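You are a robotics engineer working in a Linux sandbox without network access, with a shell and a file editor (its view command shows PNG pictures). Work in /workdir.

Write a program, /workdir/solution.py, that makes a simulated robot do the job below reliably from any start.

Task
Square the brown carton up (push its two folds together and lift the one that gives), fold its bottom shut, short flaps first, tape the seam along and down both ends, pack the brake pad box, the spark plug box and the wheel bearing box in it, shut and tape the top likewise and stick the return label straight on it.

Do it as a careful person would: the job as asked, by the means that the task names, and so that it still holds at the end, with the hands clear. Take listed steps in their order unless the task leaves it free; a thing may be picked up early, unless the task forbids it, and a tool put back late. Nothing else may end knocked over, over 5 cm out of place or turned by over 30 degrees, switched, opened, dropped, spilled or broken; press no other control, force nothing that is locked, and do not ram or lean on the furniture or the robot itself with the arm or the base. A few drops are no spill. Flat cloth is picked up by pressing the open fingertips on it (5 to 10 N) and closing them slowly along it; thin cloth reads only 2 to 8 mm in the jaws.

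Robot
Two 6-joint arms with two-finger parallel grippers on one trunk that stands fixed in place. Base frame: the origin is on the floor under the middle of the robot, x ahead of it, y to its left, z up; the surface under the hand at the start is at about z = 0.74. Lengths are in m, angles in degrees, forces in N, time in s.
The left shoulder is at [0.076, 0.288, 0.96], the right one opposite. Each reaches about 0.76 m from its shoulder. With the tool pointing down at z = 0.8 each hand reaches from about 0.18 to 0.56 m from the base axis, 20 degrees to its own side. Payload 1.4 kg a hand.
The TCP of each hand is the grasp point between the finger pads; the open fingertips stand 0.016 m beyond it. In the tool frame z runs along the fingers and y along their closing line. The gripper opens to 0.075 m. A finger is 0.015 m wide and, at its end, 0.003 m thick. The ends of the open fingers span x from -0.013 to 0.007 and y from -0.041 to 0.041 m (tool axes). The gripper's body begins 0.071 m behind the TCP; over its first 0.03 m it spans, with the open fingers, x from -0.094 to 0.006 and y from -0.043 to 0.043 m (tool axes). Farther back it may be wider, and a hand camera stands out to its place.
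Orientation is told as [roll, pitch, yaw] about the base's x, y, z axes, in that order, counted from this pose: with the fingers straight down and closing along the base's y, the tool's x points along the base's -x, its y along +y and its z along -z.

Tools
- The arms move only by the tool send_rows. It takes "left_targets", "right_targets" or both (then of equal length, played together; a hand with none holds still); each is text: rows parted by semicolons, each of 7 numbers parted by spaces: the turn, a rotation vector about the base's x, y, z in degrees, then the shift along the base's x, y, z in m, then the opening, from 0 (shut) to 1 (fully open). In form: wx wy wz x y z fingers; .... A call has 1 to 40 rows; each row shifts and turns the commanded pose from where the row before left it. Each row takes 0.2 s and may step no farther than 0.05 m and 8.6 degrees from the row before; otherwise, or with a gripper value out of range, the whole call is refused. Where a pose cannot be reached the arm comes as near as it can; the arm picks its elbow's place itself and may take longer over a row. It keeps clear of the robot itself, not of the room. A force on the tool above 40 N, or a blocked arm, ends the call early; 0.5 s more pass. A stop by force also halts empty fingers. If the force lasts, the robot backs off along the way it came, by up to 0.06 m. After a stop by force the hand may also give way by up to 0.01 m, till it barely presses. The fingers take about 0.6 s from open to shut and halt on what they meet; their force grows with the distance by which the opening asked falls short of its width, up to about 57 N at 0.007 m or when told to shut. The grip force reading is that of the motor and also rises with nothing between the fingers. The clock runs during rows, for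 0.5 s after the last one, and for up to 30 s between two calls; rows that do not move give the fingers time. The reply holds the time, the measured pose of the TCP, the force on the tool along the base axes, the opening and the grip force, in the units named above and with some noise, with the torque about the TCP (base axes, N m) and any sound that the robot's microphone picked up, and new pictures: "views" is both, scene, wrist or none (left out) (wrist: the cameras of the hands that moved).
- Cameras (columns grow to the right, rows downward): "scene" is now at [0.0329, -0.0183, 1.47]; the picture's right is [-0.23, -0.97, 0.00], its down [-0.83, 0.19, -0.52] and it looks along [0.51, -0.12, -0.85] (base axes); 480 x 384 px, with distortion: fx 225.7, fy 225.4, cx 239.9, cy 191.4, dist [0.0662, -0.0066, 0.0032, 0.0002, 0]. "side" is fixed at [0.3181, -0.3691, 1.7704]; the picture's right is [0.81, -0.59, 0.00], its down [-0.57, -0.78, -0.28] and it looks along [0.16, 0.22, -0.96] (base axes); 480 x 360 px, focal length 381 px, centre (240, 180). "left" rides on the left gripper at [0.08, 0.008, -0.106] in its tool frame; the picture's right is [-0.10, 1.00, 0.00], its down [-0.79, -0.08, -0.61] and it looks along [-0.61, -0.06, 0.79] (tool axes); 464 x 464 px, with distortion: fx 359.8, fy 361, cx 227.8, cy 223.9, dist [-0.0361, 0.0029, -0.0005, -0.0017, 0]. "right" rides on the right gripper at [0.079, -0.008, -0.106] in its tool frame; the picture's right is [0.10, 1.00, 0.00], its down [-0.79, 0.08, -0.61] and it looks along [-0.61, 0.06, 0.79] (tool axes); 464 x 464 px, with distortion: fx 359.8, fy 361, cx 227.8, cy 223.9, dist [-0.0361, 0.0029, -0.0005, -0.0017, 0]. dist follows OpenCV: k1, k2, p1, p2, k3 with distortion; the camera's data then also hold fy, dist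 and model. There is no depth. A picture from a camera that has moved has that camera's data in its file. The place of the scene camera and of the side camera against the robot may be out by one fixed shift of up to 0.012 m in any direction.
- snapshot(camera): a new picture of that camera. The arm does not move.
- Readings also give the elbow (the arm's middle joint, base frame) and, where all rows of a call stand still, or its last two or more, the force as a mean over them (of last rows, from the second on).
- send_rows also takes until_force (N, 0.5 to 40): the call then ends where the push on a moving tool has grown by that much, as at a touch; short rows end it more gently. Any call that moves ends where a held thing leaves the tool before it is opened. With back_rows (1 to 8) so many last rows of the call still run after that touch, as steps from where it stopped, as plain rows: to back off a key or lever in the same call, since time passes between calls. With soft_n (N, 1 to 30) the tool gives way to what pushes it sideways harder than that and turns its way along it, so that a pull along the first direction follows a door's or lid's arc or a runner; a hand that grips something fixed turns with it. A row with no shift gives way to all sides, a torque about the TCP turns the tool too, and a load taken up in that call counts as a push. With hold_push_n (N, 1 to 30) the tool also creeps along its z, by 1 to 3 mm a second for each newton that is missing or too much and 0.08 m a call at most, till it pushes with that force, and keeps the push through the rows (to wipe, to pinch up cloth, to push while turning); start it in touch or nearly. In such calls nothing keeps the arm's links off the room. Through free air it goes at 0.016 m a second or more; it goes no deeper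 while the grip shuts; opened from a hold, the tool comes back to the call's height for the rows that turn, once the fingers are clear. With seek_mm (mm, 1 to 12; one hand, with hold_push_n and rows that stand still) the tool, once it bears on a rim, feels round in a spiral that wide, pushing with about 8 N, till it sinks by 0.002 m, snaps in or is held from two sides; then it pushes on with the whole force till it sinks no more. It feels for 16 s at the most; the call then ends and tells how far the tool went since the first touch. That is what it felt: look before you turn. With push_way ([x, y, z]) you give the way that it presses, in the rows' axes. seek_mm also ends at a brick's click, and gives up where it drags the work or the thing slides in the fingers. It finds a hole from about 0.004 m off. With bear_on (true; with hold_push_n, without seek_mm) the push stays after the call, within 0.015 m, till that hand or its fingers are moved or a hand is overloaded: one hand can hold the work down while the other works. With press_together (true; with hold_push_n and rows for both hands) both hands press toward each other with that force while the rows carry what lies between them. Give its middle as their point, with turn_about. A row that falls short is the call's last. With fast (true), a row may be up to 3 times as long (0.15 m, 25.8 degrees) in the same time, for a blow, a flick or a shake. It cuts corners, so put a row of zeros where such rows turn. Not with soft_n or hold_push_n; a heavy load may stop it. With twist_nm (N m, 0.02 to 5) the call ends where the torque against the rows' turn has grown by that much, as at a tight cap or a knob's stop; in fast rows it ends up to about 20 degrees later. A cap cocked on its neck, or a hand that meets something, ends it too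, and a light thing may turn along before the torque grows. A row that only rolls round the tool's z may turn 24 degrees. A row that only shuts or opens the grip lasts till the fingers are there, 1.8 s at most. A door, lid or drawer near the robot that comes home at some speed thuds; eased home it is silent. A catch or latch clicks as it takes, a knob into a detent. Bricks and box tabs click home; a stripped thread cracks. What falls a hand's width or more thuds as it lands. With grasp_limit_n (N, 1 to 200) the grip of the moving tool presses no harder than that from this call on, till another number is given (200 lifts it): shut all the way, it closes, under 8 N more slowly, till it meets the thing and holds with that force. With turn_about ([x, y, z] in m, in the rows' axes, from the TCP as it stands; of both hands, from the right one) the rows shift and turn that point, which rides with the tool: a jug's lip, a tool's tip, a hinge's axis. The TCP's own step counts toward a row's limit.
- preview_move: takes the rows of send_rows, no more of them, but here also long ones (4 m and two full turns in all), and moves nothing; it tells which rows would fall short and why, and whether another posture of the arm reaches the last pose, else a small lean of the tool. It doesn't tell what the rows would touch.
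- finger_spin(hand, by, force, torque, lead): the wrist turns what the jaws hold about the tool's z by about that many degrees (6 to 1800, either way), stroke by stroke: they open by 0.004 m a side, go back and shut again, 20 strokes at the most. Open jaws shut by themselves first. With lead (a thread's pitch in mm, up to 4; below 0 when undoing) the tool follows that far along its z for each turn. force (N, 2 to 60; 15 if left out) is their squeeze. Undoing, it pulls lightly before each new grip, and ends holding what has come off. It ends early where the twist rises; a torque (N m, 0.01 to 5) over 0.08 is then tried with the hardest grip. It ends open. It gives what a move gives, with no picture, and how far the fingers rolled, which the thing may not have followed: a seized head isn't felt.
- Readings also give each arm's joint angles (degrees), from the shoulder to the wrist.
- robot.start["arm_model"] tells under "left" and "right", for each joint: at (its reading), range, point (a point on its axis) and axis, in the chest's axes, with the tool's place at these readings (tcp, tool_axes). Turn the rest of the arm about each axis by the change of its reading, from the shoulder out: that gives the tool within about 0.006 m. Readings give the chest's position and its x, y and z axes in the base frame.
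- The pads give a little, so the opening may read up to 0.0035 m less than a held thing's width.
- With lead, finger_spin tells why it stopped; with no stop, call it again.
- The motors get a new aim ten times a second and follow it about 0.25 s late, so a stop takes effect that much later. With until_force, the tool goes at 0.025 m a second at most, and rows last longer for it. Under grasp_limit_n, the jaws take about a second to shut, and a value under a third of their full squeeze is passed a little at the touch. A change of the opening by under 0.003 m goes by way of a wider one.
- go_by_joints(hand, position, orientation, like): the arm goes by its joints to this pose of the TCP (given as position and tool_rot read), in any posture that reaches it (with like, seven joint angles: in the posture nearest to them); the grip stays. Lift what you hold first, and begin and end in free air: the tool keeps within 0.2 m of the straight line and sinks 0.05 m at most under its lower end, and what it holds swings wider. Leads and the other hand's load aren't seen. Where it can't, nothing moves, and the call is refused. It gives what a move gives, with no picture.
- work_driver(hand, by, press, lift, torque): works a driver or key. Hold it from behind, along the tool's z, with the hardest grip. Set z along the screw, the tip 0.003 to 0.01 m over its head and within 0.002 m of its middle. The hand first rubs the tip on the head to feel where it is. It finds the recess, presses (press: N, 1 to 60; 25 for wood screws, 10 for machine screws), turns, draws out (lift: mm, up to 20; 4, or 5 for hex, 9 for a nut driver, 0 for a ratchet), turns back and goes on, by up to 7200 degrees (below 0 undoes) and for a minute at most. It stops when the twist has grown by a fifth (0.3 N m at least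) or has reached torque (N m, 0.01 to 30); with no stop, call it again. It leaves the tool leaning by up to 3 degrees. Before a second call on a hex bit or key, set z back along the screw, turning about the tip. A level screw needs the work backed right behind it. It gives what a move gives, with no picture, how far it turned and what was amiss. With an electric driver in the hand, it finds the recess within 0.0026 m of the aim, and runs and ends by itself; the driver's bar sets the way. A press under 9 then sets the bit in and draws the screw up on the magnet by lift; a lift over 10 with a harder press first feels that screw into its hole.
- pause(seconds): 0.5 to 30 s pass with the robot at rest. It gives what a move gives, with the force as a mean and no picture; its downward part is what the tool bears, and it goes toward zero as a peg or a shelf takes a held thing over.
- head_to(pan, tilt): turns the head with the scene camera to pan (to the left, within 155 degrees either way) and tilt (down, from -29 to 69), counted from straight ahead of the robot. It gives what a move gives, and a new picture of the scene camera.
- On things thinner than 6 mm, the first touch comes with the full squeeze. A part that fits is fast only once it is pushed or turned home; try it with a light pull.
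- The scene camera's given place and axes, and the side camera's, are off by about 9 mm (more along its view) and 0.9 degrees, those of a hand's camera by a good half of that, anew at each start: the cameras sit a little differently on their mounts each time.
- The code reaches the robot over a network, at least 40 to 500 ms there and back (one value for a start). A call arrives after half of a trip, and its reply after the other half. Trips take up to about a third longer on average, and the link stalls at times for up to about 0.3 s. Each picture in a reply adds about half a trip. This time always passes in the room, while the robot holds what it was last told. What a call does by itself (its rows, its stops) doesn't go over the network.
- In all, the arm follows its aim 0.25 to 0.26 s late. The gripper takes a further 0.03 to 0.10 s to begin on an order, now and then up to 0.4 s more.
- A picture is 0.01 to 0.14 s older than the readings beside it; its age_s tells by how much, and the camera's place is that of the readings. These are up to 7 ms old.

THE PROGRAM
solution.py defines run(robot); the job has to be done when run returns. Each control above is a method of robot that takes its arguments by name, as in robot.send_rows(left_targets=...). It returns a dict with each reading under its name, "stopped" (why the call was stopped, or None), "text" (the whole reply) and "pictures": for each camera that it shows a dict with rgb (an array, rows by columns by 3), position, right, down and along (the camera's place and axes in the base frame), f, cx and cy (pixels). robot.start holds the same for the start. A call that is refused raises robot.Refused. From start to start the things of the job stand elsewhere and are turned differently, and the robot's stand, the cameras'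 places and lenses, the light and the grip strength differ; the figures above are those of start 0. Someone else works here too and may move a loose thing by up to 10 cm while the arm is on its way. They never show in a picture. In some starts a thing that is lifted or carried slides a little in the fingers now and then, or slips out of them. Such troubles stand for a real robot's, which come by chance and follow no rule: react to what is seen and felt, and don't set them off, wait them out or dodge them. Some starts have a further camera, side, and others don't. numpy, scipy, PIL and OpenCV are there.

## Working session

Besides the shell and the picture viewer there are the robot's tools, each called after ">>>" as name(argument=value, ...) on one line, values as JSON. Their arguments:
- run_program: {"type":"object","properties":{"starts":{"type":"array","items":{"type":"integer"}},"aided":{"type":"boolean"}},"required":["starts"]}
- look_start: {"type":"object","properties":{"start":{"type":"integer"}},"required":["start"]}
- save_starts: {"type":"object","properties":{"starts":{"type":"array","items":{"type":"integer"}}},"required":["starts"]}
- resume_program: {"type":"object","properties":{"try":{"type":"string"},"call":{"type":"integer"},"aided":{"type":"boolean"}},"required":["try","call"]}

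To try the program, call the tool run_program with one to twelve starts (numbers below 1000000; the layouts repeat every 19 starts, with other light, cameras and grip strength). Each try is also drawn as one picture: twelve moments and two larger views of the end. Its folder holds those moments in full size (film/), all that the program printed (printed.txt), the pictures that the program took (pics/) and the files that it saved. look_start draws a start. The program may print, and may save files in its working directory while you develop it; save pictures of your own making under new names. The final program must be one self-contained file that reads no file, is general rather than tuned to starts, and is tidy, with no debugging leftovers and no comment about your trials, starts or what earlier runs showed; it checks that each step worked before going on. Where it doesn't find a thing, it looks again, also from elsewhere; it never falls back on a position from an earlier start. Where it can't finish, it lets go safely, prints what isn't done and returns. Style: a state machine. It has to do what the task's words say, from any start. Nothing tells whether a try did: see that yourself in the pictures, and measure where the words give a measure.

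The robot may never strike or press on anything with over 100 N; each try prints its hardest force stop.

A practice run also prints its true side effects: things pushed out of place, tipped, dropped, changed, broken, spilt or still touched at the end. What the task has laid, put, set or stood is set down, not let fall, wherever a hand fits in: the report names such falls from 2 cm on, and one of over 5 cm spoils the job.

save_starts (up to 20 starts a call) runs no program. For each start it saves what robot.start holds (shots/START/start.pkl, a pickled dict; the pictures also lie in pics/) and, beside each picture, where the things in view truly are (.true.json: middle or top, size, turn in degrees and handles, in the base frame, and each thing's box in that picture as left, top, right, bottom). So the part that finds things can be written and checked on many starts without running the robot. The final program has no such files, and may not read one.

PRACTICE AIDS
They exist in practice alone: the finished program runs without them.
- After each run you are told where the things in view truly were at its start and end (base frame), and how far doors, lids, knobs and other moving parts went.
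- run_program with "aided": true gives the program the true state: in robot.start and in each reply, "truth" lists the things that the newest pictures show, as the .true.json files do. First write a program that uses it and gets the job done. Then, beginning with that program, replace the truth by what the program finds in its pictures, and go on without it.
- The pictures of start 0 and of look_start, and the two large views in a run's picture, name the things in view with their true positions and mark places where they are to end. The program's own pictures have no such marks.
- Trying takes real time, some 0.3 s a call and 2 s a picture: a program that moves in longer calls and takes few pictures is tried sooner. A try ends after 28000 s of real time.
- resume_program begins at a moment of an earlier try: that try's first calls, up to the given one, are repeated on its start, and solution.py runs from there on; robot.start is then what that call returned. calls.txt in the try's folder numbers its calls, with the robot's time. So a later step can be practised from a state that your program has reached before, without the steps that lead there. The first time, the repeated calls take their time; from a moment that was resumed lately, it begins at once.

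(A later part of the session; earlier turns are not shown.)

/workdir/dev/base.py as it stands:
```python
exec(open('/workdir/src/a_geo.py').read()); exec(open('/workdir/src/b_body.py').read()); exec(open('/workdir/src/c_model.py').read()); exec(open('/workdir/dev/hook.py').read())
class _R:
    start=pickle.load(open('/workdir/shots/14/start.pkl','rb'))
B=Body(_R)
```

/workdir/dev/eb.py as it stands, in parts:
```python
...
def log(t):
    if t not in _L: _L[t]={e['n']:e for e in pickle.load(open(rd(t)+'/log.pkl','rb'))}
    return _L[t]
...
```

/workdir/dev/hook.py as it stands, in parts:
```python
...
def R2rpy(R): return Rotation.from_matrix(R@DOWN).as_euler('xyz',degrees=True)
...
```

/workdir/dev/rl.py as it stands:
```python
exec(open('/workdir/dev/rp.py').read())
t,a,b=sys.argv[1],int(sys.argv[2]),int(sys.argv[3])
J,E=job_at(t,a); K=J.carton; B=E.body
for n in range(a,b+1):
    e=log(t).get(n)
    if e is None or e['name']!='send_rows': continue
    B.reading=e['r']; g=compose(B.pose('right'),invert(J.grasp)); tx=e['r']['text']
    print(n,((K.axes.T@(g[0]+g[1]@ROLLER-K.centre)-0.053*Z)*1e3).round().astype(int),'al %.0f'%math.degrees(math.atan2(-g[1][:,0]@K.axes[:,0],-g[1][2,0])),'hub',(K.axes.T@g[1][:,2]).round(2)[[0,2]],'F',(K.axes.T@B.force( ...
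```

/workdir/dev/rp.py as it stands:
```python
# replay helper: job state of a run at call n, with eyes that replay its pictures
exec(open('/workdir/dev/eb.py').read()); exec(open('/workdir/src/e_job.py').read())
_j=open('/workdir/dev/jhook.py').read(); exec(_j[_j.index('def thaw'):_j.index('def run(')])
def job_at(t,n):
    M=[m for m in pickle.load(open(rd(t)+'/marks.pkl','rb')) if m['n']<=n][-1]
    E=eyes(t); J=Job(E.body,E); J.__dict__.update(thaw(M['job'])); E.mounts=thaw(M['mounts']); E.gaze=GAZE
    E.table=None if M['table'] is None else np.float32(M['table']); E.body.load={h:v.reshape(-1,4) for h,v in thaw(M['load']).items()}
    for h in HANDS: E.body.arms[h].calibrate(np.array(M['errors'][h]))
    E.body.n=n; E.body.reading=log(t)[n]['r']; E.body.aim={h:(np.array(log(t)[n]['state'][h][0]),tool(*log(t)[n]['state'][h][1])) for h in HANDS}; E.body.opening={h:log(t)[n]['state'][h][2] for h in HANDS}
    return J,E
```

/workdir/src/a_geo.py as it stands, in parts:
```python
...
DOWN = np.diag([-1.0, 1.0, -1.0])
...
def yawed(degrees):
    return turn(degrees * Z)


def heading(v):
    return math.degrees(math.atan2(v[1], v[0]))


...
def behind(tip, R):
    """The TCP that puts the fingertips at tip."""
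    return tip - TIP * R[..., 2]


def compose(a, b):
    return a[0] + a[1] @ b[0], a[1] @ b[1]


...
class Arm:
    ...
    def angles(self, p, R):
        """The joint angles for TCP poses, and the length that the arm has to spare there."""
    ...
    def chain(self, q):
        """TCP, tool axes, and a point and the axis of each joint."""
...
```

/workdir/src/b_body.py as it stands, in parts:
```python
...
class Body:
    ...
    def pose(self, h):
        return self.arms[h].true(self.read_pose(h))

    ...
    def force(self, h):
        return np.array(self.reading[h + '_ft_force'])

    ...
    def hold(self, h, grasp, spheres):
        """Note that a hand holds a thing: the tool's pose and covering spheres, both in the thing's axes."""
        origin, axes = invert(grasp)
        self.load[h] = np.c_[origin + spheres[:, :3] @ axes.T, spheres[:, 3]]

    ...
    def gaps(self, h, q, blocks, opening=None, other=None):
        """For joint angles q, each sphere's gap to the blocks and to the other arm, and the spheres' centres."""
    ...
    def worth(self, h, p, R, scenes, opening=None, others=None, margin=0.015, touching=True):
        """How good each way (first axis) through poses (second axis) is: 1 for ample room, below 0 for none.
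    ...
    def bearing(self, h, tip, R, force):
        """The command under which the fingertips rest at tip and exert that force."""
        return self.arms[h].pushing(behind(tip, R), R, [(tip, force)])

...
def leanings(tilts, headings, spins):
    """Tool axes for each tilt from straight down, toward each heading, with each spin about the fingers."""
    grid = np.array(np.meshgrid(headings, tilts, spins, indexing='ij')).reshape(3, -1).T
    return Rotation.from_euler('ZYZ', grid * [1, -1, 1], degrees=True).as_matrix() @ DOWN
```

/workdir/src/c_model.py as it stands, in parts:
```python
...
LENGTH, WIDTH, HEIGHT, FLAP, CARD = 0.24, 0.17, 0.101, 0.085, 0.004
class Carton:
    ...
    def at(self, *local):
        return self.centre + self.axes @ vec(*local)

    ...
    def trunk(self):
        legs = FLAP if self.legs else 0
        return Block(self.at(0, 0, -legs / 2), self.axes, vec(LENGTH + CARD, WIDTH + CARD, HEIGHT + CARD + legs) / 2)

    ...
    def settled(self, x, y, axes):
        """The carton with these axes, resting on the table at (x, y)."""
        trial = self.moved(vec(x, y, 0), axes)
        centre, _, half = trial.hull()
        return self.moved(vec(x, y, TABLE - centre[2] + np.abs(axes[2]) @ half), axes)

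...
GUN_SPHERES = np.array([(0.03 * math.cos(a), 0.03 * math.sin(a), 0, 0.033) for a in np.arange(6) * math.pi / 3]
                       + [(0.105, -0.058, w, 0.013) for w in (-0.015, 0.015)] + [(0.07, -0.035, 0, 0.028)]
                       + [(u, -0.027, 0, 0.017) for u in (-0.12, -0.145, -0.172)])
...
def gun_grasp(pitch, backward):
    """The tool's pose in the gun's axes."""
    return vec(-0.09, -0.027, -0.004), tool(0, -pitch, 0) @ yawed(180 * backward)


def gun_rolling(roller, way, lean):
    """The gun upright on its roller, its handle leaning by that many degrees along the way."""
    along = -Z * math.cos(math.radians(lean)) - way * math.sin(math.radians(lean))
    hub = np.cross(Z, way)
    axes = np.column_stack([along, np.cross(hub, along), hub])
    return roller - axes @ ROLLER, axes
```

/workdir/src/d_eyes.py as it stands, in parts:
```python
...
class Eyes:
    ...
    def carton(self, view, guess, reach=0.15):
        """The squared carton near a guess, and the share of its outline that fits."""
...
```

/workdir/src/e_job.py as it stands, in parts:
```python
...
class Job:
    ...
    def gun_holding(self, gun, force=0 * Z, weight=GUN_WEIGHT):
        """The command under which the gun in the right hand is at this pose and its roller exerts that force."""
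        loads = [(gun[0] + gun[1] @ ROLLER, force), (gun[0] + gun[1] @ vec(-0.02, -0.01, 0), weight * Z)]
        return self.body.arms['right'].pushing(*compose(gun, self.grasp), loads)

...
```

View /workdir/v/a.png

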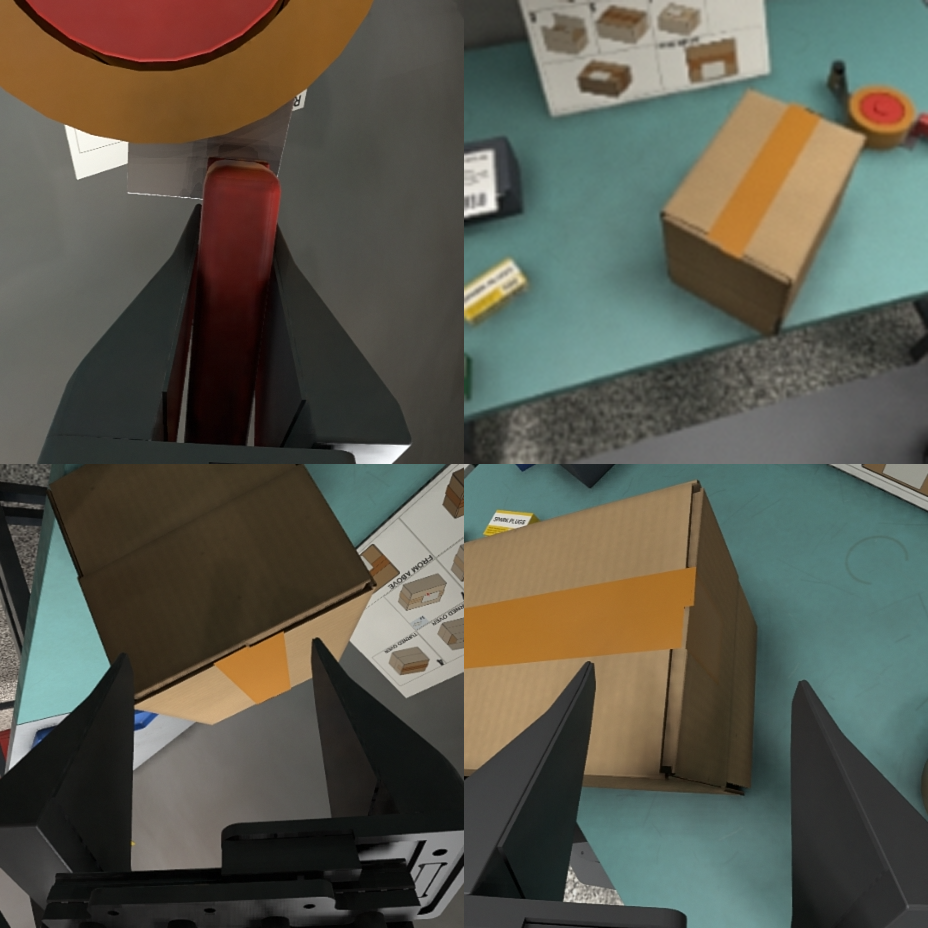

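```bash
cd /workdir; python3 - <<'E'
import cv2,numpy as np,glob
d=glob.glob('runs/088*')[0]
a=cv2.imread(f'{d}/c334_right.png')[20:340,170:330]
b=cv2.resize(a,None,fx=2.5,fy=2.5,interpolation=cv2.INTER_CUBIC)
c=np.clip(b.astype(float)*2.2,0,255).astype('uint8')
cv2.imwrite('v/a.png',np.hstack([b,c]))
E
cat src/d_eyes.py | sed -n '/def taped/,/def label_close/p'; sed -n '/def gun_in_hand/,/def [a-z_]*(self/p' src/d_eyes.py
```

```text
    def taped(self, view, carton, points):
        """The share of these points on the carton that show tape, of those that are in sight."""
        seen = view.sees(points, [carton.trunk()])
        if seen.mean() < 0.5:
            raise Unseen('the tape is out of sight')
        return (view.sample(view.colour('tape'), view.project(points[seen])) > 0.5).mean()

    def label_on_carton(self, view, carton, lane):
        image = cv2.morphologyEx(view.colour('white'), cv2.MORPH_CLOSE, np.ones((3, 3)))
        pose, share = self.match(view, image, lambda pose: [Block(*pose, LABEL)], (carton.at(0, lane, HEIGHT / 2 + CARD), carton.axes), 0.07, range(-40, 41, 5))
        if share < 0.6:
            raise Unseen('the label is not seen on the carton')
        return Block(*pose, LABEL)

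    def card(self, view):
        """The colour of card, but not where the other things are."""
        return view.colour('card') * (1 - view.colour('red'))

    def blank(self, view, guess):
        """The carton before it is square, near a guess or else at any angle of its walls."""
        image, middle, found = self.card(view), blank_block(guess).centre * (1, 1, 0), []
        for angle in (guess.angle, 0, 20, 45, 70, 90, 115, 140):
            blank = guess._replace(fold=guess.fold + middle - blank_block(guess._replace(angle=angle)).centre * (1, 1, 0), angle=angle)
            blank = moved_blank(blank, view.search(image, lambda x: blank_plates(moved_blank(blank, x)), 0.15, range(-30, 31, 6))[1])
            x, share = fit(view, image, lambda x: blank_plates(moved_blank(blank, x)), (0.01, 0.01, 8, 15), (6, 4, 2))
            found.append((share, moved_blank(blank, x)))
            if share > 0.85:
                break
        share, blank = max(found, key=lambda match: match[0])
        if share < 0.6:
            raise Unseen('the carton is not seen')
        return blank._replace(angle=max(blank.angle, 0.0))

    def flap_angles(self, view, image, carton, shear):
        """The flaps' angles that best explain where there is card and how it is shaded."""
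        pixels = np.argwhere(cv2.dilate(view.silhouette(Carton(carton.centre, carton.axes, [-15] * 4, carton.legs).blocks()), np.ones((3, 3))) & ~view.hidden())
        is_card, light = image[tuple(pixels.T)], np.log(view.rgb[tuple(pixels.T)].sum(-1) + 30)
        origin, rays = view.pose[0], view.rays(pixels[:, ::-1].astype(float))

        def cast(block):
            depth = pierced(origin, rays, [block])
            spot = (origin + np.minimum(depth, 9)[:, None] * rays - block.centre) @ block.axes / block.half
            face = np.argmax(np.abs(spot), axis=1)
            return depth, block.axes.T[face] * np.sign(spot[np.arange(len(face)), face])[:, None]

        def nearest(a, b):
            front = a[0] < b[0]
            return np.where(front, a[0], b[0]), np.where(front[:, None], a[1], b[1])

        def cost(depth, normal):
            seen = np.isfinite(depth)
            both = seen & (is_card > 0.5)
            rise = (origin[2] + depth[both] * rays[both, 2] - carton.at(0, 0, HEIGHT / 2)[2])[:, None]
            terms = np.c_[np.ones(both.sum()), normal[both], normal[both, 2:] * np.minimum(rise, 0), np.minimum(rise, 0)]
            weights = np.linalg.solve(terms.T @ terms + 1e-3 * np.eye(6), terms.T @ light[both])
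            return (np.abs(is_card - seen).sum() + np.minimum(((terms @ weights - light[both]) / 0.4) ** 2, 1).sum()) / len(seen)

        def flap(i, angle):
            return cast(Carton(carton.centre, carton.axes, [angle] * 4).plates(shear)[i])

        flaps = list(carton.flaps)
        body = reduce(nearest, map(cast, carton.plates(shear)[4:] + [standing(vec(LENGTH, WIDTH, CARD) / 2, (carton.centre, carton.axes))]))
        for i in (2, 3, 0, 1):
            if i < 2 and min(flaps[2:]) > 35:
                break
            rest = reduce(nearest, [flap(k, flaps[k]) for k in range(4) if k != i], body)
            angles = np.arange(-12, 105 if i < 2 else 65, 4.0)
            flaps[i] = float(min(angles, key=lambda a: cost(*nearest(rest, flap(i, a))) + 0.008 * min(abs(a - carton.flaps[i]) / 30, 1)))
        return flaps

    def carton(self, view, guess, reach=0.15):
        """The squared carton near a guess, and the share of its outline that fits."""
        image, found = self.card(view), []
        loose = guess.axes[2, 2] > 0.5 and min(guess.flaps) < 90
        spread = np.r_[0.012, 0.012, 10, 12 if guess.legs and max(guess.flaps) < 60 else 2, [4] * 4 if loose else []]

        def varied(carton, x):
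            return Carton(*nudged((carton.centre, carton.axes), x), np.add(carton.flaps, x[4:] if len(x) > 4 else 0), carton.legs)

        def refined(carton, shear, reaches):
            x, share = fit(view, image, lambda x: varied(carton, x).plates(shear + x[3]), spread, reaches)
            return varied(carton, x), shear + x[3], share

        near = varied(guess, view.search(image, lambda x: varied(guess, x).blocks(), reach, (-20, 0, 20))[1] * (1, 1, 0))
        for degrees in (0, 12, -12, 24, -24, 40, -40):
            found.append(refined(varied(near, view.search(image, lambda x: varied(near, x).blocks(), 0.03, [degrees])[1]), 0, (6, 4, 2)))
            if found[-1][2] > 0.85:
                break
        carton, shear, share = max(found, key=lambda match: match[2])
        if loose:
            carton.flaps = self.flap_angles(view, image, carton, shear)
            carton, shear, share = refined(carton, shear, (3, 2))
        return carton, share
    def gun_in_hand(self, view, grasp):
        """The grasp as the hand's camera shows it: the gun may slide along its handle and pivot between the pads."""
        hand = self.body.pose('right')

        def slid(x):
            return grasp[0] + vec(x[0], 0, x[1]), turn(x[2] * Y) @ grasp[1]

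        def blocks(x):
            gun = compose(hand, invert(slid(x)))
            return [gun_handle(gun)] + disc(*gun, 0.0525, 0.0245, 24)

        x, share = fit(view, view.colour('gun'), blocks, (0.01, 0.003, 5), (80, 40, 16, 6), 2)
        print('   in hand', x, round(share, 2))  # DEV
        if share < 0.5:
            raise Unseen('the tape gun has moved in the hand')
        return slid(x)

    # ------------------------------------------------------------ the carton

    def taped(self, view, carton, points):
```

View /workdir/v/a.png

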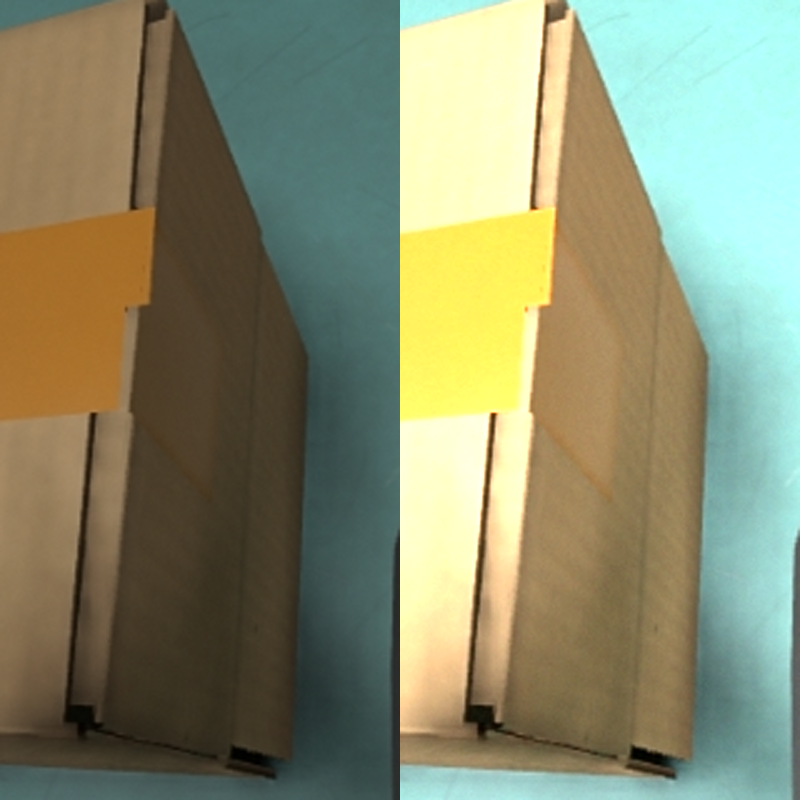

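```bash
cd /workdir; python3 - <<'E'
import cv2,numpy as np,glob
d=glob.glob('runs/088*')[0]
out=[]
for n in ('c332_left','c417_left'):
    a=cv2.imread(f'{d}/{n}.png')[0:300]
    out.append(np.clip(a.astype(float)*3,0,255).astype('uint8'))
cv2.imwrite('v/a.png',np.hstack(out))
E
sed -n '/def colour/,/def [a-z_]*(self/p' src/d_view.py; sed -n '/def aims/,/def [a-z_]*(self/p' src/d_eyes.py; grep -n "COLOURS" -A16 src/d_view.py | head -40
```

```text
    def colour(self, name):
        """From 0 to 1, how much each pixel has the colour of that thing. The table serves as the measure of light."""
        r, g, b = np.moveaxis(self.rgb / (self.rgb.sum(-1, keepdims=True) + 30), -1, 0)
        return {'table': lambda: ramp(g - r, 0.04, 0.07) * ramp(np.abs(g - b - 0.01), 0.06, 0.035),
                'card': lambda: ramp(r - b, -0.06, 0.11),
                'tape': lambda: ramp(r - b, 0.2, 0.3),
                'red': lambda: ramp(r - 2 * g + b, 0.02, 0.2),
                'gun': lambda: ramp(r - g, 0.03, 0.14),
                'brake': lambda: ramp(np.minimum(g - b, g - r), 0.04, 0.08),
                'spark': lambda: ramp(np.minimum(g - b - 0.06, 0.35 - 2 * (r - g)), 0.07, 0.15),
                'bearing': lambda: ramp(b - g, 0.02, 0.08),
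                'white': lambda: ramp(self.rgb.min(-1), 100, 145) * ramp(np.abs(r - b), 0.09, 0.05),
                'dark': lambda: ramp(self.rgb.max(-1), 105, 80) * ramp(g - r, 0.07, 0.04)}[name]()

    def search(self, image, place, reach, turns):
    def aims(self, h, targets, distance, blocks, opening=1.0):
        """Free tool poses with which the hand's camera has one of the targets that far away, above its fingers."""
        R = np.repeat(leanings(range(0, 76, 15), range(-180, 180, 30), range(-180, 180, 30)), len(targets), 0)
        sight = R @ unit(vec(-0.45, 0, 0.9))
        p = np.tile(targets, (len(R) // len(targets), 1)) - distance * sight - R @ vec(0.08, 0, -0.106)
        free = self.body.worth(h, p[:, None], R[:, None], [blocks], opening, margin=0.03, touching=False) > 0.7
        return p[free], R[free], sight[free]

    def calibration_poses(self, h, blank, blocks, count=8):
```

View /workdir/v/a.png

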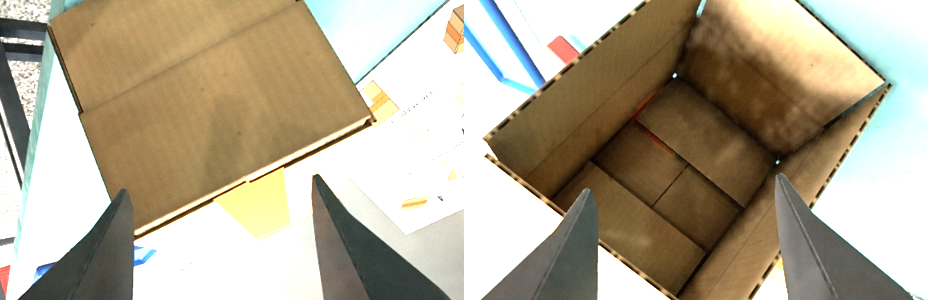

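```bash
cd /workdir; grep -v ">>" runs/088*/printed.txt | cut -c1-200; cat dev/eb.py | head -50
```

```text
## 175 take_gun
   close tape gun 0.99
   in hand [ 0.0082 -0.0047 -0.9118] 0.87
   close tape gun 0.92
## 201 tape
   in hand [0.0023 0.0036 3.7498] 0.87
   corner 0.04 [ 81.  65. 180.]
   in hand [-0.0149 -0.0009 10.8388] 0.18
Trouble in tape: a move was cut short: stopped in row 1 (right hand): the held thing left the tool; the commanded pose is now the measured one ['put_gun:1692', 'follow:2148', 'follow:299'].
## 255 recover
   K 261 [ 385 -207] 130 [90 90 90 90] | true [ 318 -253] -50 fbf 90 rbf 93 lbf 94
## 261 take_gun
   close tape gun 0.91
## 271 tape
   in hand [0.0027 0.0007 0.7333] 0.82
   corner 0.06 [ 81.  65. 180.]
   in hand [-0.0007  0.0003  0.7432] 0.78
## 327 check_tape
   K 329 [ 410 -222] 135 [90 90 90 90] | true [ 349 -274] -44 fbf 90 rbf 93 lbf 94
   tape [1. 0. 0.]
## 334 take_gun
   clasp 0.8 [(array([-0.91, -0.  , -0.42]), 0.65), (array([ 0.47, -0.44, -0.76]), 0)] [0. 0. 0.]
   K 346 [ 389 -209] 129 [90 90 90 90] | true [ 321 -254] -51 fbf 90 rbf 93 rw 88 lbf 94
   close tape gun 0.87
## 356 tape
   in hand [0.0014 0.0004 4.3784] 0.82
   corner 0.06 [ 81.  65. 180.]
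   in hand [ 0.0003  0.0002 -0.2667] 0.58
## 412 check_tape
   K 414 [ 475 -360] 147 [90 90 90 90] | true [ 437 -428] 57 lw 88 fbf 90 lbf 92 bbf 90 rbf 92
   tape [0.   0.08 0.  ]
## 419 take_gun
   clasp -16.96 [(array([-0.91, -0.  , -0.42]), 0.65), (array([ 0.37, -0.6 , -0.71]), 0)] [0. 0. 0.]
Trouble in take_gun: the hands have no room to clasp the carton ['take_gun:1724', 'shift_carton:1439', 'carry:1377'].
## 419 recover
   K 425 [ 475 -360] 147 [90 90 90 90] | true [ 437 -428] 57 lw 88 fbf 90 lbf 92 bbf 90 rbf 92
## 425 take_gun
import sys,json,glob,time
exec(open('/workdir/dev/base.py').read()); exec(open('/workdir/src/d_view.py').read())
def start(i): return pickle.load(open(f'/workdir/shots/{i}/start.pkl','rb'))
def truth0(i):
    D={}
    for f in glob.glob(f'/workdir/shots/{i}/pics/*.true.json'):
        T=json.load(open(f)); D.update({t['name']:t for t in (T if isinstance(T,list) else T.get('things',T))})
    return D
_L={}
def rd(t): return glob.glob(f'/workdir/runs/{t}*')[0]
def log(t):
    if t not in _L: _L[t]={e['n']:e for e in pickle.load(open(rd(t)+'/log.pkl','rb'))}
    return _L[t]
def picture(t,n,c): return dict(log(t)[n]['pics'][c],rgb=cv2.imread(rd(t)+'/c%03d_%s.png'%(n,c))[:,:,::-1].copy())
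def tru(t,n): return {x['name']:x for x in log(t)[n]['r'].get('truth') or []}
def save(ims,cols=9,name='a'):
    h=max(m.shape[0] for m in ims); w=max(m.shape[1] for m in ims); cols=min(cols,len(ims)); W=np.zeros((h*((len(ims)+cols-1)//cols),w*cols,3),np.uint8)
    for i,m in enumerate(ims): W[i//cols*h:i//cols*h+m.shape[0],i%cols*w:i%cols*w+m.shape[1]]=np.clip(m if m.ndim==3 else m[...,None],0,255)
    cv2.imwrite(f'/workdir/v/{name}.png',W[:,:,::-1])
def draw(v,blocks,k=1,crop=None,image=None):
    im=cv2.resize(np.clip(v.rgb if image is None else np.dstack([image*255]*3),0,255).astype(np.uint8),None,fx=k,fy=k,interpolation=cv2.INTER_CUBIC)
    for bl in blocks:
        c=v.contour(bl)
        for u,r in zip(c.pixel,c.rim): cv2.circle(im,tuple(np.round(((u+.5)*k-.5)*16).astype(int)),16,(255,0,0) if r else (0,0,255),-1,shift=4)
    if crop is not None:
        u=np.clip((v.project(crop[0])*k).astype(int)-crop[1]//2,0,np.array(im.shape[1::-1])-crop[1]); im=im[u[1]:u[1]+crop[1],u[0]:u[0]+crop[1]]
    return im
exec(open('/workdir/src/d_eyes.py').read())
class Replay(Body):
    def __init__(s,t):
        L=log(t); s.t=t; r=dict(L[min(L)]['r']); r.setdefault('arm_model',ARM); r.setdefault('chest position',[0,0,.96])
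        Body.__init__(s,type('R',(),dict(start=r))); s.n=None
    def call(s,name,**k):
        if name!='snapshot': return
        e=log(s.t)[s.n]; s.reading=e['r']; s.opening={h:e['state'][h][2] for h in HANDS}; s.aim={h:(np.array(e['state'][h][0]),tool(*e['state'][h][1])) for h in HANDS}
        return dict(pictures={k['camera']:picture(s.t,s.n,k['camera'])})
def eyes(t): return Eyes(Replay(t))
def look(E,n,cam='scene',screens=()): E.body.n=n; return E.look(cam,screens)
def shots(t,cam): return [n for n,e in log(t).items() if cam in e['pics']]
```

```bash
cd /workdir; python3 dev/rl.py 088 362 405 | cut -c1-110
```

```text
362 [-168   -5  -61] al -21 hub [ 0.04 -0.02] F [-5 -1 -3] L [95  6  0] [ 4  1 18] 
363 [-170  -11  -54] al -21 hub [ 0.04 -0.05] F [-3 -1 -2] L [95  6  0] [ 6  1 18] 
364 [-169  -13  -46] al -20 hub [ 0.03 -0.06] F [-3 -1 -3] L [95  6  0] [ 5  1 18] 
365 [-168  -13  -46] al -20 hub [ 0.03 -0.06] F [-3 -1 -4] L [95  6  0] [ 5  1 18] 
366 [-143  -12  -38] al -19 hub [ 0.02 -0.09] F [-9  0 -3] L [95  6  0] [ 6  0 18]  rip
367 [-144  -14  -39] al -19 hub [ 0.02 -0.09] F [-9  0 -3] L [96  6  0] [ 5  0 18] 
368 [-143  -15  -38] al -19 hub [ 0.03 -0.08] F [-5  0 -5] L [96  6  0] [ 6  1 18] 
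369 [-143  -16  -18] al -19 hub [ 0.03 -0.08] F [-3  0 -7] L [96  6  0] [ 5  1 17]  rip
370 [-142  -15  -10] al -19 hub [ 0.03 -0.07] F [-4  0 -6] L [96  6  0] [ 6  0 18] 
371 [-144  -17    1] al -16 hub [ 0.02 -0.08] F [-5 -1 -2] L [95  6  0] [ 6 -1 18] 
372 [-140  -18   12] al -11 hub [-0.   -0.08] F [-3  0 -2] L [95  6  0] [ 5  1 17] 
373 [-124  -10   18] al -2 hub [-0.   -0.07] F [-2  0 -2] L [95  6  0] [ 5  1 17] 
374 [-120  -12   21] al 7 hub [-0.01 -0.07] F [-3 -1 -2] L [95  6  0] [ 5  0 17] 
375 [-107  -12   17] al 14 hub [-0.02 -0.07] F [-2 -1 -3] L [95  6  0] [ 6  0 16] 
376 [-105  -12   10] al 16 hub [-0.01 -0.07] F [-2  0  4] L [95  6  0] [ 4  1 16]  rip
377 [-97 -14  10] al 18 hub [-0.02 -0.07] F [-2  0  1] L [95  6  0] [ 5  1 18] 
378 [-75 -17  10] al 17 hub [-0.02 -0.08] F [-1 -1  2] L [95  6  0] [ 5  0 17]  rip
379 [-53 -16  10] al 16 hub [-0.03 -0.08] F [-1 -1  1] L [95  6  0] [ 5  1 18] 
380 [-32 -14  10] al 16 hub [-0.02 -0.07] F [-2 -2  1] L [95  6  0] [ 5  0 16]  rip
381 [-31 -13  11] al 16 hub [-0.02 -0.07] F [ 0 -1  2] L [116   1  26] [-2  0  0] 
382 [-31 -13  11] al 16 hub [-0.02 -0.07] F [-1 -1  2] L [ 77 -71  22] [2 2 0] 
383 [-31 -13  11] al 16 hub [-0.01 -0.07] F [-1 -1  3] L [ 69 -69  -1] [ 1 -1 13] 
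384 [  0 -14  11] al 20 hub [-0.04 -0.07] F [0 0 3] L [ 67 -68  -1] [ 1  1 13]  rip
385 [ 15 -15  11] al 27 hub [-0.04 -0.07] F [0 0 2] L [ 67 -68  -1] [ 0  0 13]  rip
386 [ 36 -15  10] al 32 hub [-0.05 -0.07] F [-1 -1  1] L [ 67 -68  -1] [-1  0 12]  rip
387 [ 61 -11  10] al 36 hub [-0.05 -0.06] F [ 0 -1  2] L [ 67 -69  -1] [ 0  0 13]  rip
388 [ 85 -12   9] al 41 hub [-0.04 -0.06] F [-1  0  1] L [ 67 -69  -1] [ 0  0 13]  rip
389 [107 -16   9] al 47 hub [-0.06 -0.06] F [-2 -1  1] L [ 67 -69  -1] [ 0  1 14]  rip
390 [121 -16  10] al 51 hub [-0.07 -0.06] F [ 0  1 -3] L [ 67 -69  -1] [ 1  0 13] 
391 [126 -11   8] al 56 hub [-0.06 -0.03] F [-2  1 -5] L [ 67 -69  -1] [ 1  1 13] 
392 [137 -14   7] al 60 hub [-0.06 -0.04] F [-2  0 -4] L [ 67 -69  -1] [ 0  1 12] 
393 [143 -19   1] al 61 hub [-0.06 -0.05] F [ 0 -1 -3] L [ 67 -68  -1] [ 0  0 13] 
394 [121  -6   0] al 66 hub [-0.03 -0.03] F [2 0 0] L [ 67 -69  -1] [ 0  0 12] 
395 [122  -9   0] al 66 hub [-0.05 -0.03] F [7 0 4] L [ 66 -69  -1] [ 1  0 13] 
396 [116  -8 -16] al 67 hub [-0.06 -0.02] F [ 3  0 -3] L [ 66 -69  -1] [ 0  0 13] 
397 [116  -4 -54] al 63 hub [-0.04 -0.03] F [ 2  0 -2] L [ 66 -69  -1] [ 0  0 12] 
398 [116 -11 -57] al 53 hub [-0.03 -0.06] F [ 2 -1 -4] L [ 66 -69  -1] [ 1  0 12] 
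399 [116  -8 -63] al 43 hub [-0.05 -0.04] F [ 2  0 -5] L [ 66 -69  -1] [ 0  0 12] 
400 [119 -14 -57] al 34 hub [-0.05 -0.08] F [ 3  0 -5] L [ 66 -69  -1] [ 1 -1 12]  snap
401 [153 -19 -56] al 23 hub [-0.07 -0.09] F [ 1 -1 -5] L [ 66 -69  -1] [ 0  1 12] 
402 [165 -17 -53] al 15 hub [-0.03 -0.09] F [ 0 -1 -6] L [ 66 -69  -1] [ 0  1 14] 
403 [178 -13 -53] al 8 hub [-0.01 -0.08] F [ 1  0 -6] L [ 66 -69  -1] [-1  0 12] 
404 [206 -10 -54] al 7 hub [-0.04 -0.07] F [ 0  0 -6] L [ 66 -69  -1] [-1  0 13] 
405 [226 -19 -34] al 7 hub [-0.02 -0.1 ] F [-2  0 -6] L [ 66 -69  -1] [ 0  1 13] 
```

```bash
cd /workdir; python3 - <<'E'
exec(open('dev/rp.py').read())
t='088'
J,E=job_at(t,362); K=J.carton; B=E.body
print(K.centre,heading(K.axes[:,0]),J.gun_place[0],heading(J.gun_place[1][:,0]),J.grasp[0], R2rpy(J.grasp[1]) if 'R2rpy' in globals() else '')
for n in list(range(362,412,4))+list(range(403,412)):
    e=log(t)[n]; B.reading=e['r']
    print(n,e['name'],'t %.0f'%e['r']['t'],np.degrees(B.arms['right'].angles(*B.pose('right'))[0]).round(),np.degrees(B.arms['left'].angles(*B.pose('left'))[0]).round(),B.force('right').round(), e['r']['text'].split('heard:')[1].split('\n')[0] if 'heard' in e['r']['text'] else '')
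print(np.degrees(B.arms['right'].limits).round().T)
E
sed -n 405,412p runs/088*/calls.txt | cut -c1-200
```

```text
[ 0.3886 -0.2094  0.8775] 128.52543871032935 [ 0.5704 -0.5025  0.769 ] 41.706614212207334 [-0.09  -0.027 -0.004] [  0.  20. 180.]
362 send_rows t 709 [-30.  33.  58.  48.  66.  23.] [-60.  26.  73.  41.   4.   6.] [ 3. -3. -3.] 
366 send_rows t 714 [-29.  23.  69.  39.  69.  19.] [-60.  26.  73.  41.   4.   6.] [ 5. -7. -3.]  rip
370 send_rows t 717 [-29.  23.  62.  45.  67.  18.] [-60.  26.  74.  41.   4.   6.] [ 2. -3. -6.] 
374 send_rows t 723 [-18.  -7.  86.  37.  52.  28.] [-60.  26.  74.  41.   4.   6.] [ 2. -2. -2.] 
378 send_rows t 729 [ -4. -24. 105.  27.  37.  29.] [-60.  26.  74.  41.   4.   6.] [ 2. -0.  2.]  rip
382 send_rows t 736 [  3. -30. 108.  29.  30.  25.] [-37.  29.  75.  33. -50. -37.] [ 1. -0.  2.] 
386 send_rows t 742 [ 46. -40. 119.  25. -15.  29.] [-37.  32.  77.  25. -53. -39.] [2. 0. 1.]  rip
390 send_rows t 748 [ 86. -20. 121.   7. -58.  37.] [-37.  32.  77.  25. -53. -39.] [-0. -1. -4.] 
394 send_rows t 753 [ 92.  -4. 123. -10. -70.  48.] [-37.  32.  77.  25. -53. -39.] [-2.  2. -0.] 
398 send_rows t 758 [ 87. -11. 132. -12. -61.  37.] [-37.  32.  77.  25. -53. -39.] [-1.  2. -4.] 
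402 send_rows t 763 [ 62. -38. 127.  17. -26.   9.] [-37.  32.  77.  25. -53. -39.] [ 0.  1. -6.] 
406 send_rows t 769 [ 67. -35. 121.  21. -30.  -1.] [-37.  31.  70.  36. -53. -39.] [-0. -1. -6.] 
410 send_rows t 783 [-41.  70.  32.  74.  15. -97.] [66. -3. 83. 84. -2. -6.] [-0. -0.  1.] 
403 send_rows t 764 [ 56. -39. 126.  20. -19.   3.] [-37.  32.  77.  25. -53. -39.] [-1.  1. -6.] 
404 send_rows t 766 [ 62. -38. 125.  20. -22.   1.] [-37.  32.  77.  25. -53. -39.] [ 0. -0. -6.] 
405 send_rows t 767 [ 68. -35. 121.  21. -29.  -1.] [-37.  32.  77.  25. -53. -39.] [ 1. -1. -6.] 
406 send_rows t 769 [ 67. -35. 121.  21. -30.  -1.] [-37.  31.  70.  36. -53. -39.] [-0. -1. -6.] 
407 send_rows t 774 [ 68. -35. 120.  21. -30.  -1.] [66. -3. 83. 84. -2. -6.] [-0. -2. -5.] 
408 send_rows t 781 [-41.  67.  29.  80.  13. -97.] [66. -3. 83. 84. -2. -6.] [-3.  3. -4.] 
409 snapshot t 781 [-41.  67.  29.  80.  13. -97.] [66. -3. 83. 84. -2. -6.] [-3.  3. -4.] 
410 send_rows t 783 [-41.  70.  32.  74.  15. -97.] [66. -3. 83. 84. -2. -6.] [-0. -0.  1.] 
411 send_rows t 785 [-41.  70.  32.  74.  16. -97.] [66. -3. 83. 84. -2. -6.] [-1.  0.  0.] 
[[-149.  -88.  -12.  -73.  -90. -121.]
 [ 172.  118.  161.  103.   86.  115.]]
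405 766.6 s send_rows
406 768.7 s send_rows
407 774.0 s send_rows
408 781.0 s send_rows
409 781.2 s snapshot
410 783.4 s send_rows
411 785.1 s send_rows
412 786.6 s send_rows
```

```bash
cd /workdir; for t in 058 068 070; do echo == $t; grep -n -E "##|rip|snap" runs/$t*/printed.txt | tr '\n' ' ' | cut -c1-700; echo; done; sed -n 1,200p runs/058*/printed.txt | tail -32 | cut -c1-170
```

```text
== 058
1:## 144 tape 8:   >> 160 : rip 11:   >> 164 : rip 14:   >> 168 : rip 21:   >> 180 : rip 24:   >> 184 : rip 26:   >> 186 : rip 28:   >> 188 : rip 31:   >> 193 : rip 33:   >> 195 : rip 35:   >> 197 : rip 37:   >> 199 : rip 39:   >> 201 : rip 41:   >> 203 : rip 47:   >> 213 : rip 49:   >> 215 : rip 52:   >> 219 : rip 55:   >> 223 : snap 64:## 244 turn_over 

== 068
1:## 468 tape 3:   >> 480 : rip 4:   >> 482 : snap, rip 5:   >> 484 : rip 6:   >> 485 : rip 7:   >> 492 : rip 8:   >> 493 : rip 9:   >> 494 : rip 11:   >> 498 : rip 12:   >> 499 : rip 13:   >> 500 : rip 14:   >> 501 : rip 15:   >> 502 : rip 16:   >> 503 : rip 17:   >> 508 : rip 18:   >> 510 : rip 19:   >> 511 : snap, rip 20:   >> 513 : snap 

== 070
1:## 521 probe 13:right_gripper_force: 0.1 23:## 535 end 

   >> 195 : rip
196 r [ 0.007 -0.008  0.015] al 27 F [-1. -1.  3.] [0.351, -0.271, 0.876] -55.0 90 lbf 92 lw 88 bbf 90 bw 92 fbf 90 rbf 94
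   >> 197 : rip
198 r [ 0.026 -0.007  0.015] al 32 F [-0. -2.  2.] [0.351, -0.271, 0.876] -55.0 90 lbf 92 lw 88 bbf 90 bw 92 fbf 90 rbf 94
   >> 199 : rip
200 r [ 0.053 -0.005  0.014] al 36 F [-0.  1.  0.] [0.351, -0.271, 0.876] -55.0 90 lbf 92 lw 88 bbf 90 bw 92 fbf 90 rbf 94
   >> 201 : rip
202 r [ 0.078 -0.009  0.014] al 42 F [-0.  0.  1.] [0.351, -0.271, 0.876] -55.0 90 lbf 92 lw 88 bbf 90 bw 92 fbf 90 rbf 94
   >> 203 : rip
204 r [ 0.1   -0.009  0.013] al 47 F [-0.  1.  2.] [0.351, -0.271, 0.876] -55.0 90 lbf 92 lw 88 bbf 90 bw 92 fbf 90 rbf 94
206 r [ 0.114 -0.013  0.015] al 51 F [-2. -0. -3.] [0.351, -0.271, 0.876] -55.0 90 lbf 92 lw 88 bbf 90 bw 92 fbf 90 rbf 94
208 r [ 0.121 -0.008  0.015] al 56 F [-1.  2. -4.] [0.351, -0.271, 0.876] -55.0 90 lbf 92 lw 88 bbf 90 bw 92 fbf 90 rbf 94
210 r [ 0.133 -0.011  0.008] al 60 F [-1.  1. -4.] [0.351, -0.271, 0.876] -55.0 90 lbf 92 lw 88 bbf 90 bw 92 fbf 90 rbf 94
212 r [ 0.139 -0.014 -0.008] al 60 F [-0. -0. -4.] [0.351, -0.271, 0.876] -55.0 90 lbf 92 lw 88 bbf 90 bw 92 fbf 90 rbf 94
   >> 213 : rip
214 r [ 0.132 -0.011 -0.015] al 61 F [ 5.  0. -2.] [0.354, -0.274, 0.876] -54.0 90 lbf 92 lw 88 bbf 90 bw 92 fbf 90 rbf 94
   >> 215 : rip
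216 r [ 0.13  -0.01  -0.024] al 62 F [ 4.  0. -3.] [0.357, -0.275, 0.876] -54.0 90 lbf 92 lw 88 bbf 90 bw 92 fbf 90 rbf 94
218 r [ 0.126 -0.005 -0.04 ] al 64 F [ 3.  1. -4.] [0.37, -0.28, 0.876] -50.0 90 lbf 92 lw 88 bbf 90 bw 92 fbf 90 rbf 94
   >> 219 : rip
220 r [ 0.125 -0.004 -0.05 ] al 63 F [ 4. -0. -3.] [0.37, -0.28, 0.876] -50.0 90 lbf 92 lw 88 bbf 90 bw 92 fbf 90 rbf 94
222 r [ 0.125 -0.012 -0.053] al 53 F [ 4. -0. -4.] [0.37, -0.28, 0.876] -50.0 90 lbf 92 lw 88 bbf 90 bw 92 fbf 90 rbf 94
   >> 223 : snap
224 r [ 0.126 -0.01  -0.055] al 43 F [ 4. -1. -4.] [0.37, -0.28, 0.876] -50.0 90 lbf 92 lw 88 bbf 90 bw 92 fbf 90 rbf 94
226 r [ 0.129 -0.012 -0.054] al 34 F [ 4.  0. -2.] [0.37, -0.28, 0.876] -50.0 90 lbf 92 lw 88 bbf 90 bw 92 fbf 90 rbf 94
228 r [ 0.147 -0.007 -0.061] al 25 F [ 2.  0. -4.] [0.37, -0.281, 0.876] -50.0 90 lbf 92 lw 88 bbf 90 bw 92 fbf 90 rbf 94
230 r [ 0.157 -0.007 -0.057] al 16 F [ 1.  0. -5.] [0.37, -0.281, 0.876] -50.0 90 lbf 92 lw 88 bbf 90 bw 92 fbf 90 rbf 94
232 r [ 0.17  -0.008 -0.054] al 8 F [ 1. -0. -5.] [0.37, -0.281, 0.876] -50.0 90 lbf 92 lw 88 bbf 90 bw 92 fbf 90 rbf 94
234 r [ 0.19   0.002 -0.057] al 8 F [-0.  2. -7.] [0.37, -0.281, 0.876] -50.0 90 lbf 92 lw 88 bbf 90 bw 92 fbf 90 rbf 94
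236 r [ 0.212 -0.007 -0.041] al 8 F [-1.  1. -6.] [0.37, -0.281, 0.876] -50.0 90 lbf 92 lw 88 bbf 90 bw 92 fbf 90 rbf 94
   carton [ 0.4351 -0.2264  0.876 ] h 130.0 tilt 90 [92. 94. 90. 90.] shear None legs [1]
## 244 turn_over
```

```bash
cd /workdir; cat > /tmp/hold.py <<'E'
exec(open('dev/rp.py').read())
J,E=job_at('088',271); B=E.body; J.grasp=gun_grasp(20,True); B.hold('right',J.grasp,GUN_SPHERES)
L=B.arms['left']; top=HEIGHT/2+0.003
def fmax(tip,R):
    p=behind(tip,R); q=L.angles(p,R)[0]; _,_,pts,ax=L.chain(q)
    give=np.cross(ax,tip-pts)@(-Z)/L.STIFFNESS
    c=np.linalg.norm(L.chain(q+10*give)[0]-p)/10
    return min(28,0.047/max(c-0.0036,1e-4))
def capacity(s,y,N,mt=0.35,mf=0.5):
    C=np.array([(a,b) for a in (.12,-.12) for b in (.085,-.085)])
    w=np.maximum(0.25*(1+s*C[:,0]/.12**2+y*C[:,1]/.085**2),0); w=w/w.sum()*N+0.3
    best=1e9
    for cx in np.linspace(-.15,.15,13):
      for cy in np.r_[np.linspace(-.3,-.02,15),-1,-10,y]:
        best=min(best,(mt*(w*np.linalg.norm(C-(cx,cy),axis=1)).sum()+mf*N*np.hypot(s-cx,y-cy))/abs(cy))
    return best
options=leanings(range(10,71,10),range(-150,0,15),(0,45,-45,90,-90))
for x,y,hd in [(0.39,-0.205,126),(0.39,-0.205,140),(0.39,-0.26,126),(0.39,-0.26,140),(0.43,-0.205,126),(0.43,-0.205,140),(0.43,-0.15,140),(0.43,-0.15,152),(0.39,-0.15,140)]:
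    K=J.carton.settled(x,y,yawed(hd)); K.flaps=[90]*4; al=K.axes[:,0]
    g=lambda s,h,l: gun_rolling(K.at(s,0,top+h),al,l)
    ways=[(0.085,0.012,42),(0.14,0.008,60),(0.138,-0.052,62),(0.138,-0.052,40)]
    passing=[compose(g(*w),J.grasp) for w in ways]+[J.gun_holding(g(*w),-5*al) for w in ways[1:]]
    allw=passing+[J.gun_holding(g(-0.17,-0.045,-20)),J.gun_holding(g(-0.14,-0.045,-20),6*al),compose(g(0,0.012,28),J.grasp),compose(g(0.2,-0.052,8),J.grasp)]
    room=[B.arms['right'].room(*p).round() for p in allw]
    res=[]
    for s in (-0.06,-0.02,0.02,0.06,0.1):
      for yy in (-0.05,-0.068):
        tip=K.at(s,yy,top)
        w=B.worth('left',behind(tip,options)[:,None],options[:,None],[[K.trunk()]],0,margin=0.01)
        for R in options[w>0.4]:
            F=fmax(tip,R)
            cmd=B.bearing('left',tip,R,-F*Z)
            q=np.array([L.angles(*cmd)[0],L.angles(behind(tip,R),R)[0]])
            gap=min(B.gaps('left',q,[],0,o)[0][:,26:].min() for o in passing[1::2])
            if gap>0.02: res.append((F,s,yy,gap,Rotation.from_matrix(R@DOWN).as_euler('ZYZ',degrees=True).round()))
    print((x,y,hd),'room',np.array(room).astype(int))
    for gmin in (0.02,0.04):
        r=[a for a in res if a[3]>gmin]; best={}
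        for a in r:
            if a[0]>best.get(a[1:3],(0,))[0]: best[a[1:3]]=a
        r=sorted(((capacity(a[1],a[2],a[0]),)+a for a in best.values()),key=lambda a:-a[0])[:2]
        for a in r: print('   gap>',gmin,'cap %.1f F %.0f s %.2f y %.3f gap %.3f'%a[:5],a[5])
print(capacity(.07,-.068,13))
E
time python3 /tmp/hold.py 2>&1 | grep -v Warn
```

```text
(0.39, -0.205, 126) room [32 11 10 25  5  4 19 13  9 50 44]
   gap> 0.02 cap 17.9 F 28 s 0.10 y -0.050 gap 0.029 [ 60.  50. -90.]
   gap> 0.02 cap 14.6 F 28 s 0.10 y -0.068 gap 0.026 [ 60.  60. 180.]
   gap> 0.04 cap 10.2 F 19 s 0.10 y -0.068 gap 0.041 [  90.   60. -135.]
(0.39, -0.205, 140) room [40 13 12 30  8  7 27  0  5 49 38]
   gap> 0.02 cap 19.5 F 28 s 0.06 y -0.050 gap 0.036 [  75.   40. -135.]
   gap> 0.02 cap 17.9 F 28 s 0.10 y -0.050 gap 0.034 [  60.   40. -135.]
   gap> 0.04 cap 17.9 F 28 s 0.10 y -0.050 gap 0.041 [ 60.  40. -90.]
   gap> 0.04 cap 17.5 F 25 s 0.06 y -0.050 gap 0.052 [  60.   60. -135.]
(0.39, -0.26, 126) room [36 10  9 27  5  4 21 10  6 48 39]
   gap> 0.02 cap 13.3 F 25 s 0.10 y -0.068 gap 0.027 [ 60.  50. 180.]
   gap> 0.02 cap 13.2 F 20 s 0.10 y -0.050 gap 0.028 [  75.   50. -135.]
   gap> 0.04 cap 11.9 F 18 s 0.10 y -0.050 gap 0.041 [  75.   60. -135.]
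   gap> 0.04 cap 11.3 F 21 s 0.10 y -0.068 gap 0.041 [  75.   50. -135.]
(0.39, -0.26, 140) room [ 32  10   9  25   4   3  26  -1 -11  44  32]
   gap> 0.02 cap 16.4 F 26 s 0.10 y -0.050 gap 0.026 [  75.   40. -135.]
   gap> 0.02 cap 14.6 F 28 s 0.10 y -0.068 gap 0.023 [  90.   30. -135.]
   gap> 0.04 cap 14.6 F 23 s 0.10 y -0.050 gap 0.059 [  60.   60. -135.]
   gap> 0.04 cap 14.3 F 27 s 0.10 y -0.068 gap 0.044 [  75.   40. -135.]
(0.43, -0.205, 126) room [40 17 16 33 12 11 27 15 11 54 46]
   gap> 0.02 cap 11.7 F 18 s 0.10 y -0.050 gap 0.022 [ 75.  70. 180.]
   gap> 0.02 cap 11.2 F 21 s 0.10 y -0.068 gap 0.025 [ 75.  60. -90.]
(0.43, -0.205, 140) room [40 22 21 29 17 16 30  0  0 53 39]
   gap> 0.02 cap 17.9 F 28 s 0.10 y -0.050 gap 0.054 [  60.   60. -135.]
   gap> 0.02 cap 15.1 F 22 s 0.06 y -0.050 gap 0.044 [  75.   50. -135.]
   gap> 0.04 cap 17.9 F 28 s 0.10 y -0.050 gap 0.054 [  60.   60. -135.]
   gap> 0.04 cap 15.1 F 22 s 0.06 y -0.050 gap 0.044 [  75.   50. -135.]
(0.43, -0.15, 140) room [46 23 22 37 17 16 35  0  9 55 44]
   gap> 0.02 cap 19.5 F 28 s 0.06 y -0.050 gap 0.036 [  75.   40. -135.]
   gap> 0.02 cap 17.9 F 28 s 0.10 y -0.050 gap 0.046 [  60.   50. -135.]
   gap> 0.04 cap 19.5 F 28 s 0.06 y -0.050 gap 0.044 [  75.   50. -135.]
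   gap> 0.04 cap 17.9 F 28 s 0.10 y -0.050 gap 0.046 [  60.   50. -135.]
(0.43, -0.15, 152) room [39 28 16 27 23 16 28  0  0 50 40]
   gap> 0.02 cap 20.4 F 28 s 0.02 y -0.050 gap 0.034 [ 90.  30. 180.]
   gap> 0.02 cap 19.5 F 28 s 0.06 y -0.050 gap 0.042 [ 60.  50. 180.]
   gap> 0.04 cap 19.5 F 28 s 0.06 y -0.050 gap 0.042 [ 60.  50. 180.]
   gap> 0.04 cap 19.4 F 27 s 0.02 y -0.050 gap 0.043 [ 75.  40. 180.]
(0.39, -0.15, 140) room [40 15 14 32 10  9 26 12  8 51 42]
   gap> 0.02 cap 20.4 F 28 s 0.02 y -0.050 gap 0.022 [ 75.  30. 180.]
   gap> 0.02 cap 19.5 F 28 s 0.06 y -0.050 gap 0.029 [ 60.  50. 180.]
   gap> 0.04 cap 20.4 F 28 s 0.02 y -0.050 gap 0.047 [  75.   40. -135.]
   gap> 0.04 cap 19.5 F 28 s 0.06 y -0.050 gap 0.057 [  60.   50. -135.]
8.034159990694292
real	0m33.735s
user	0m33.733s
sys	0m0.080s
```

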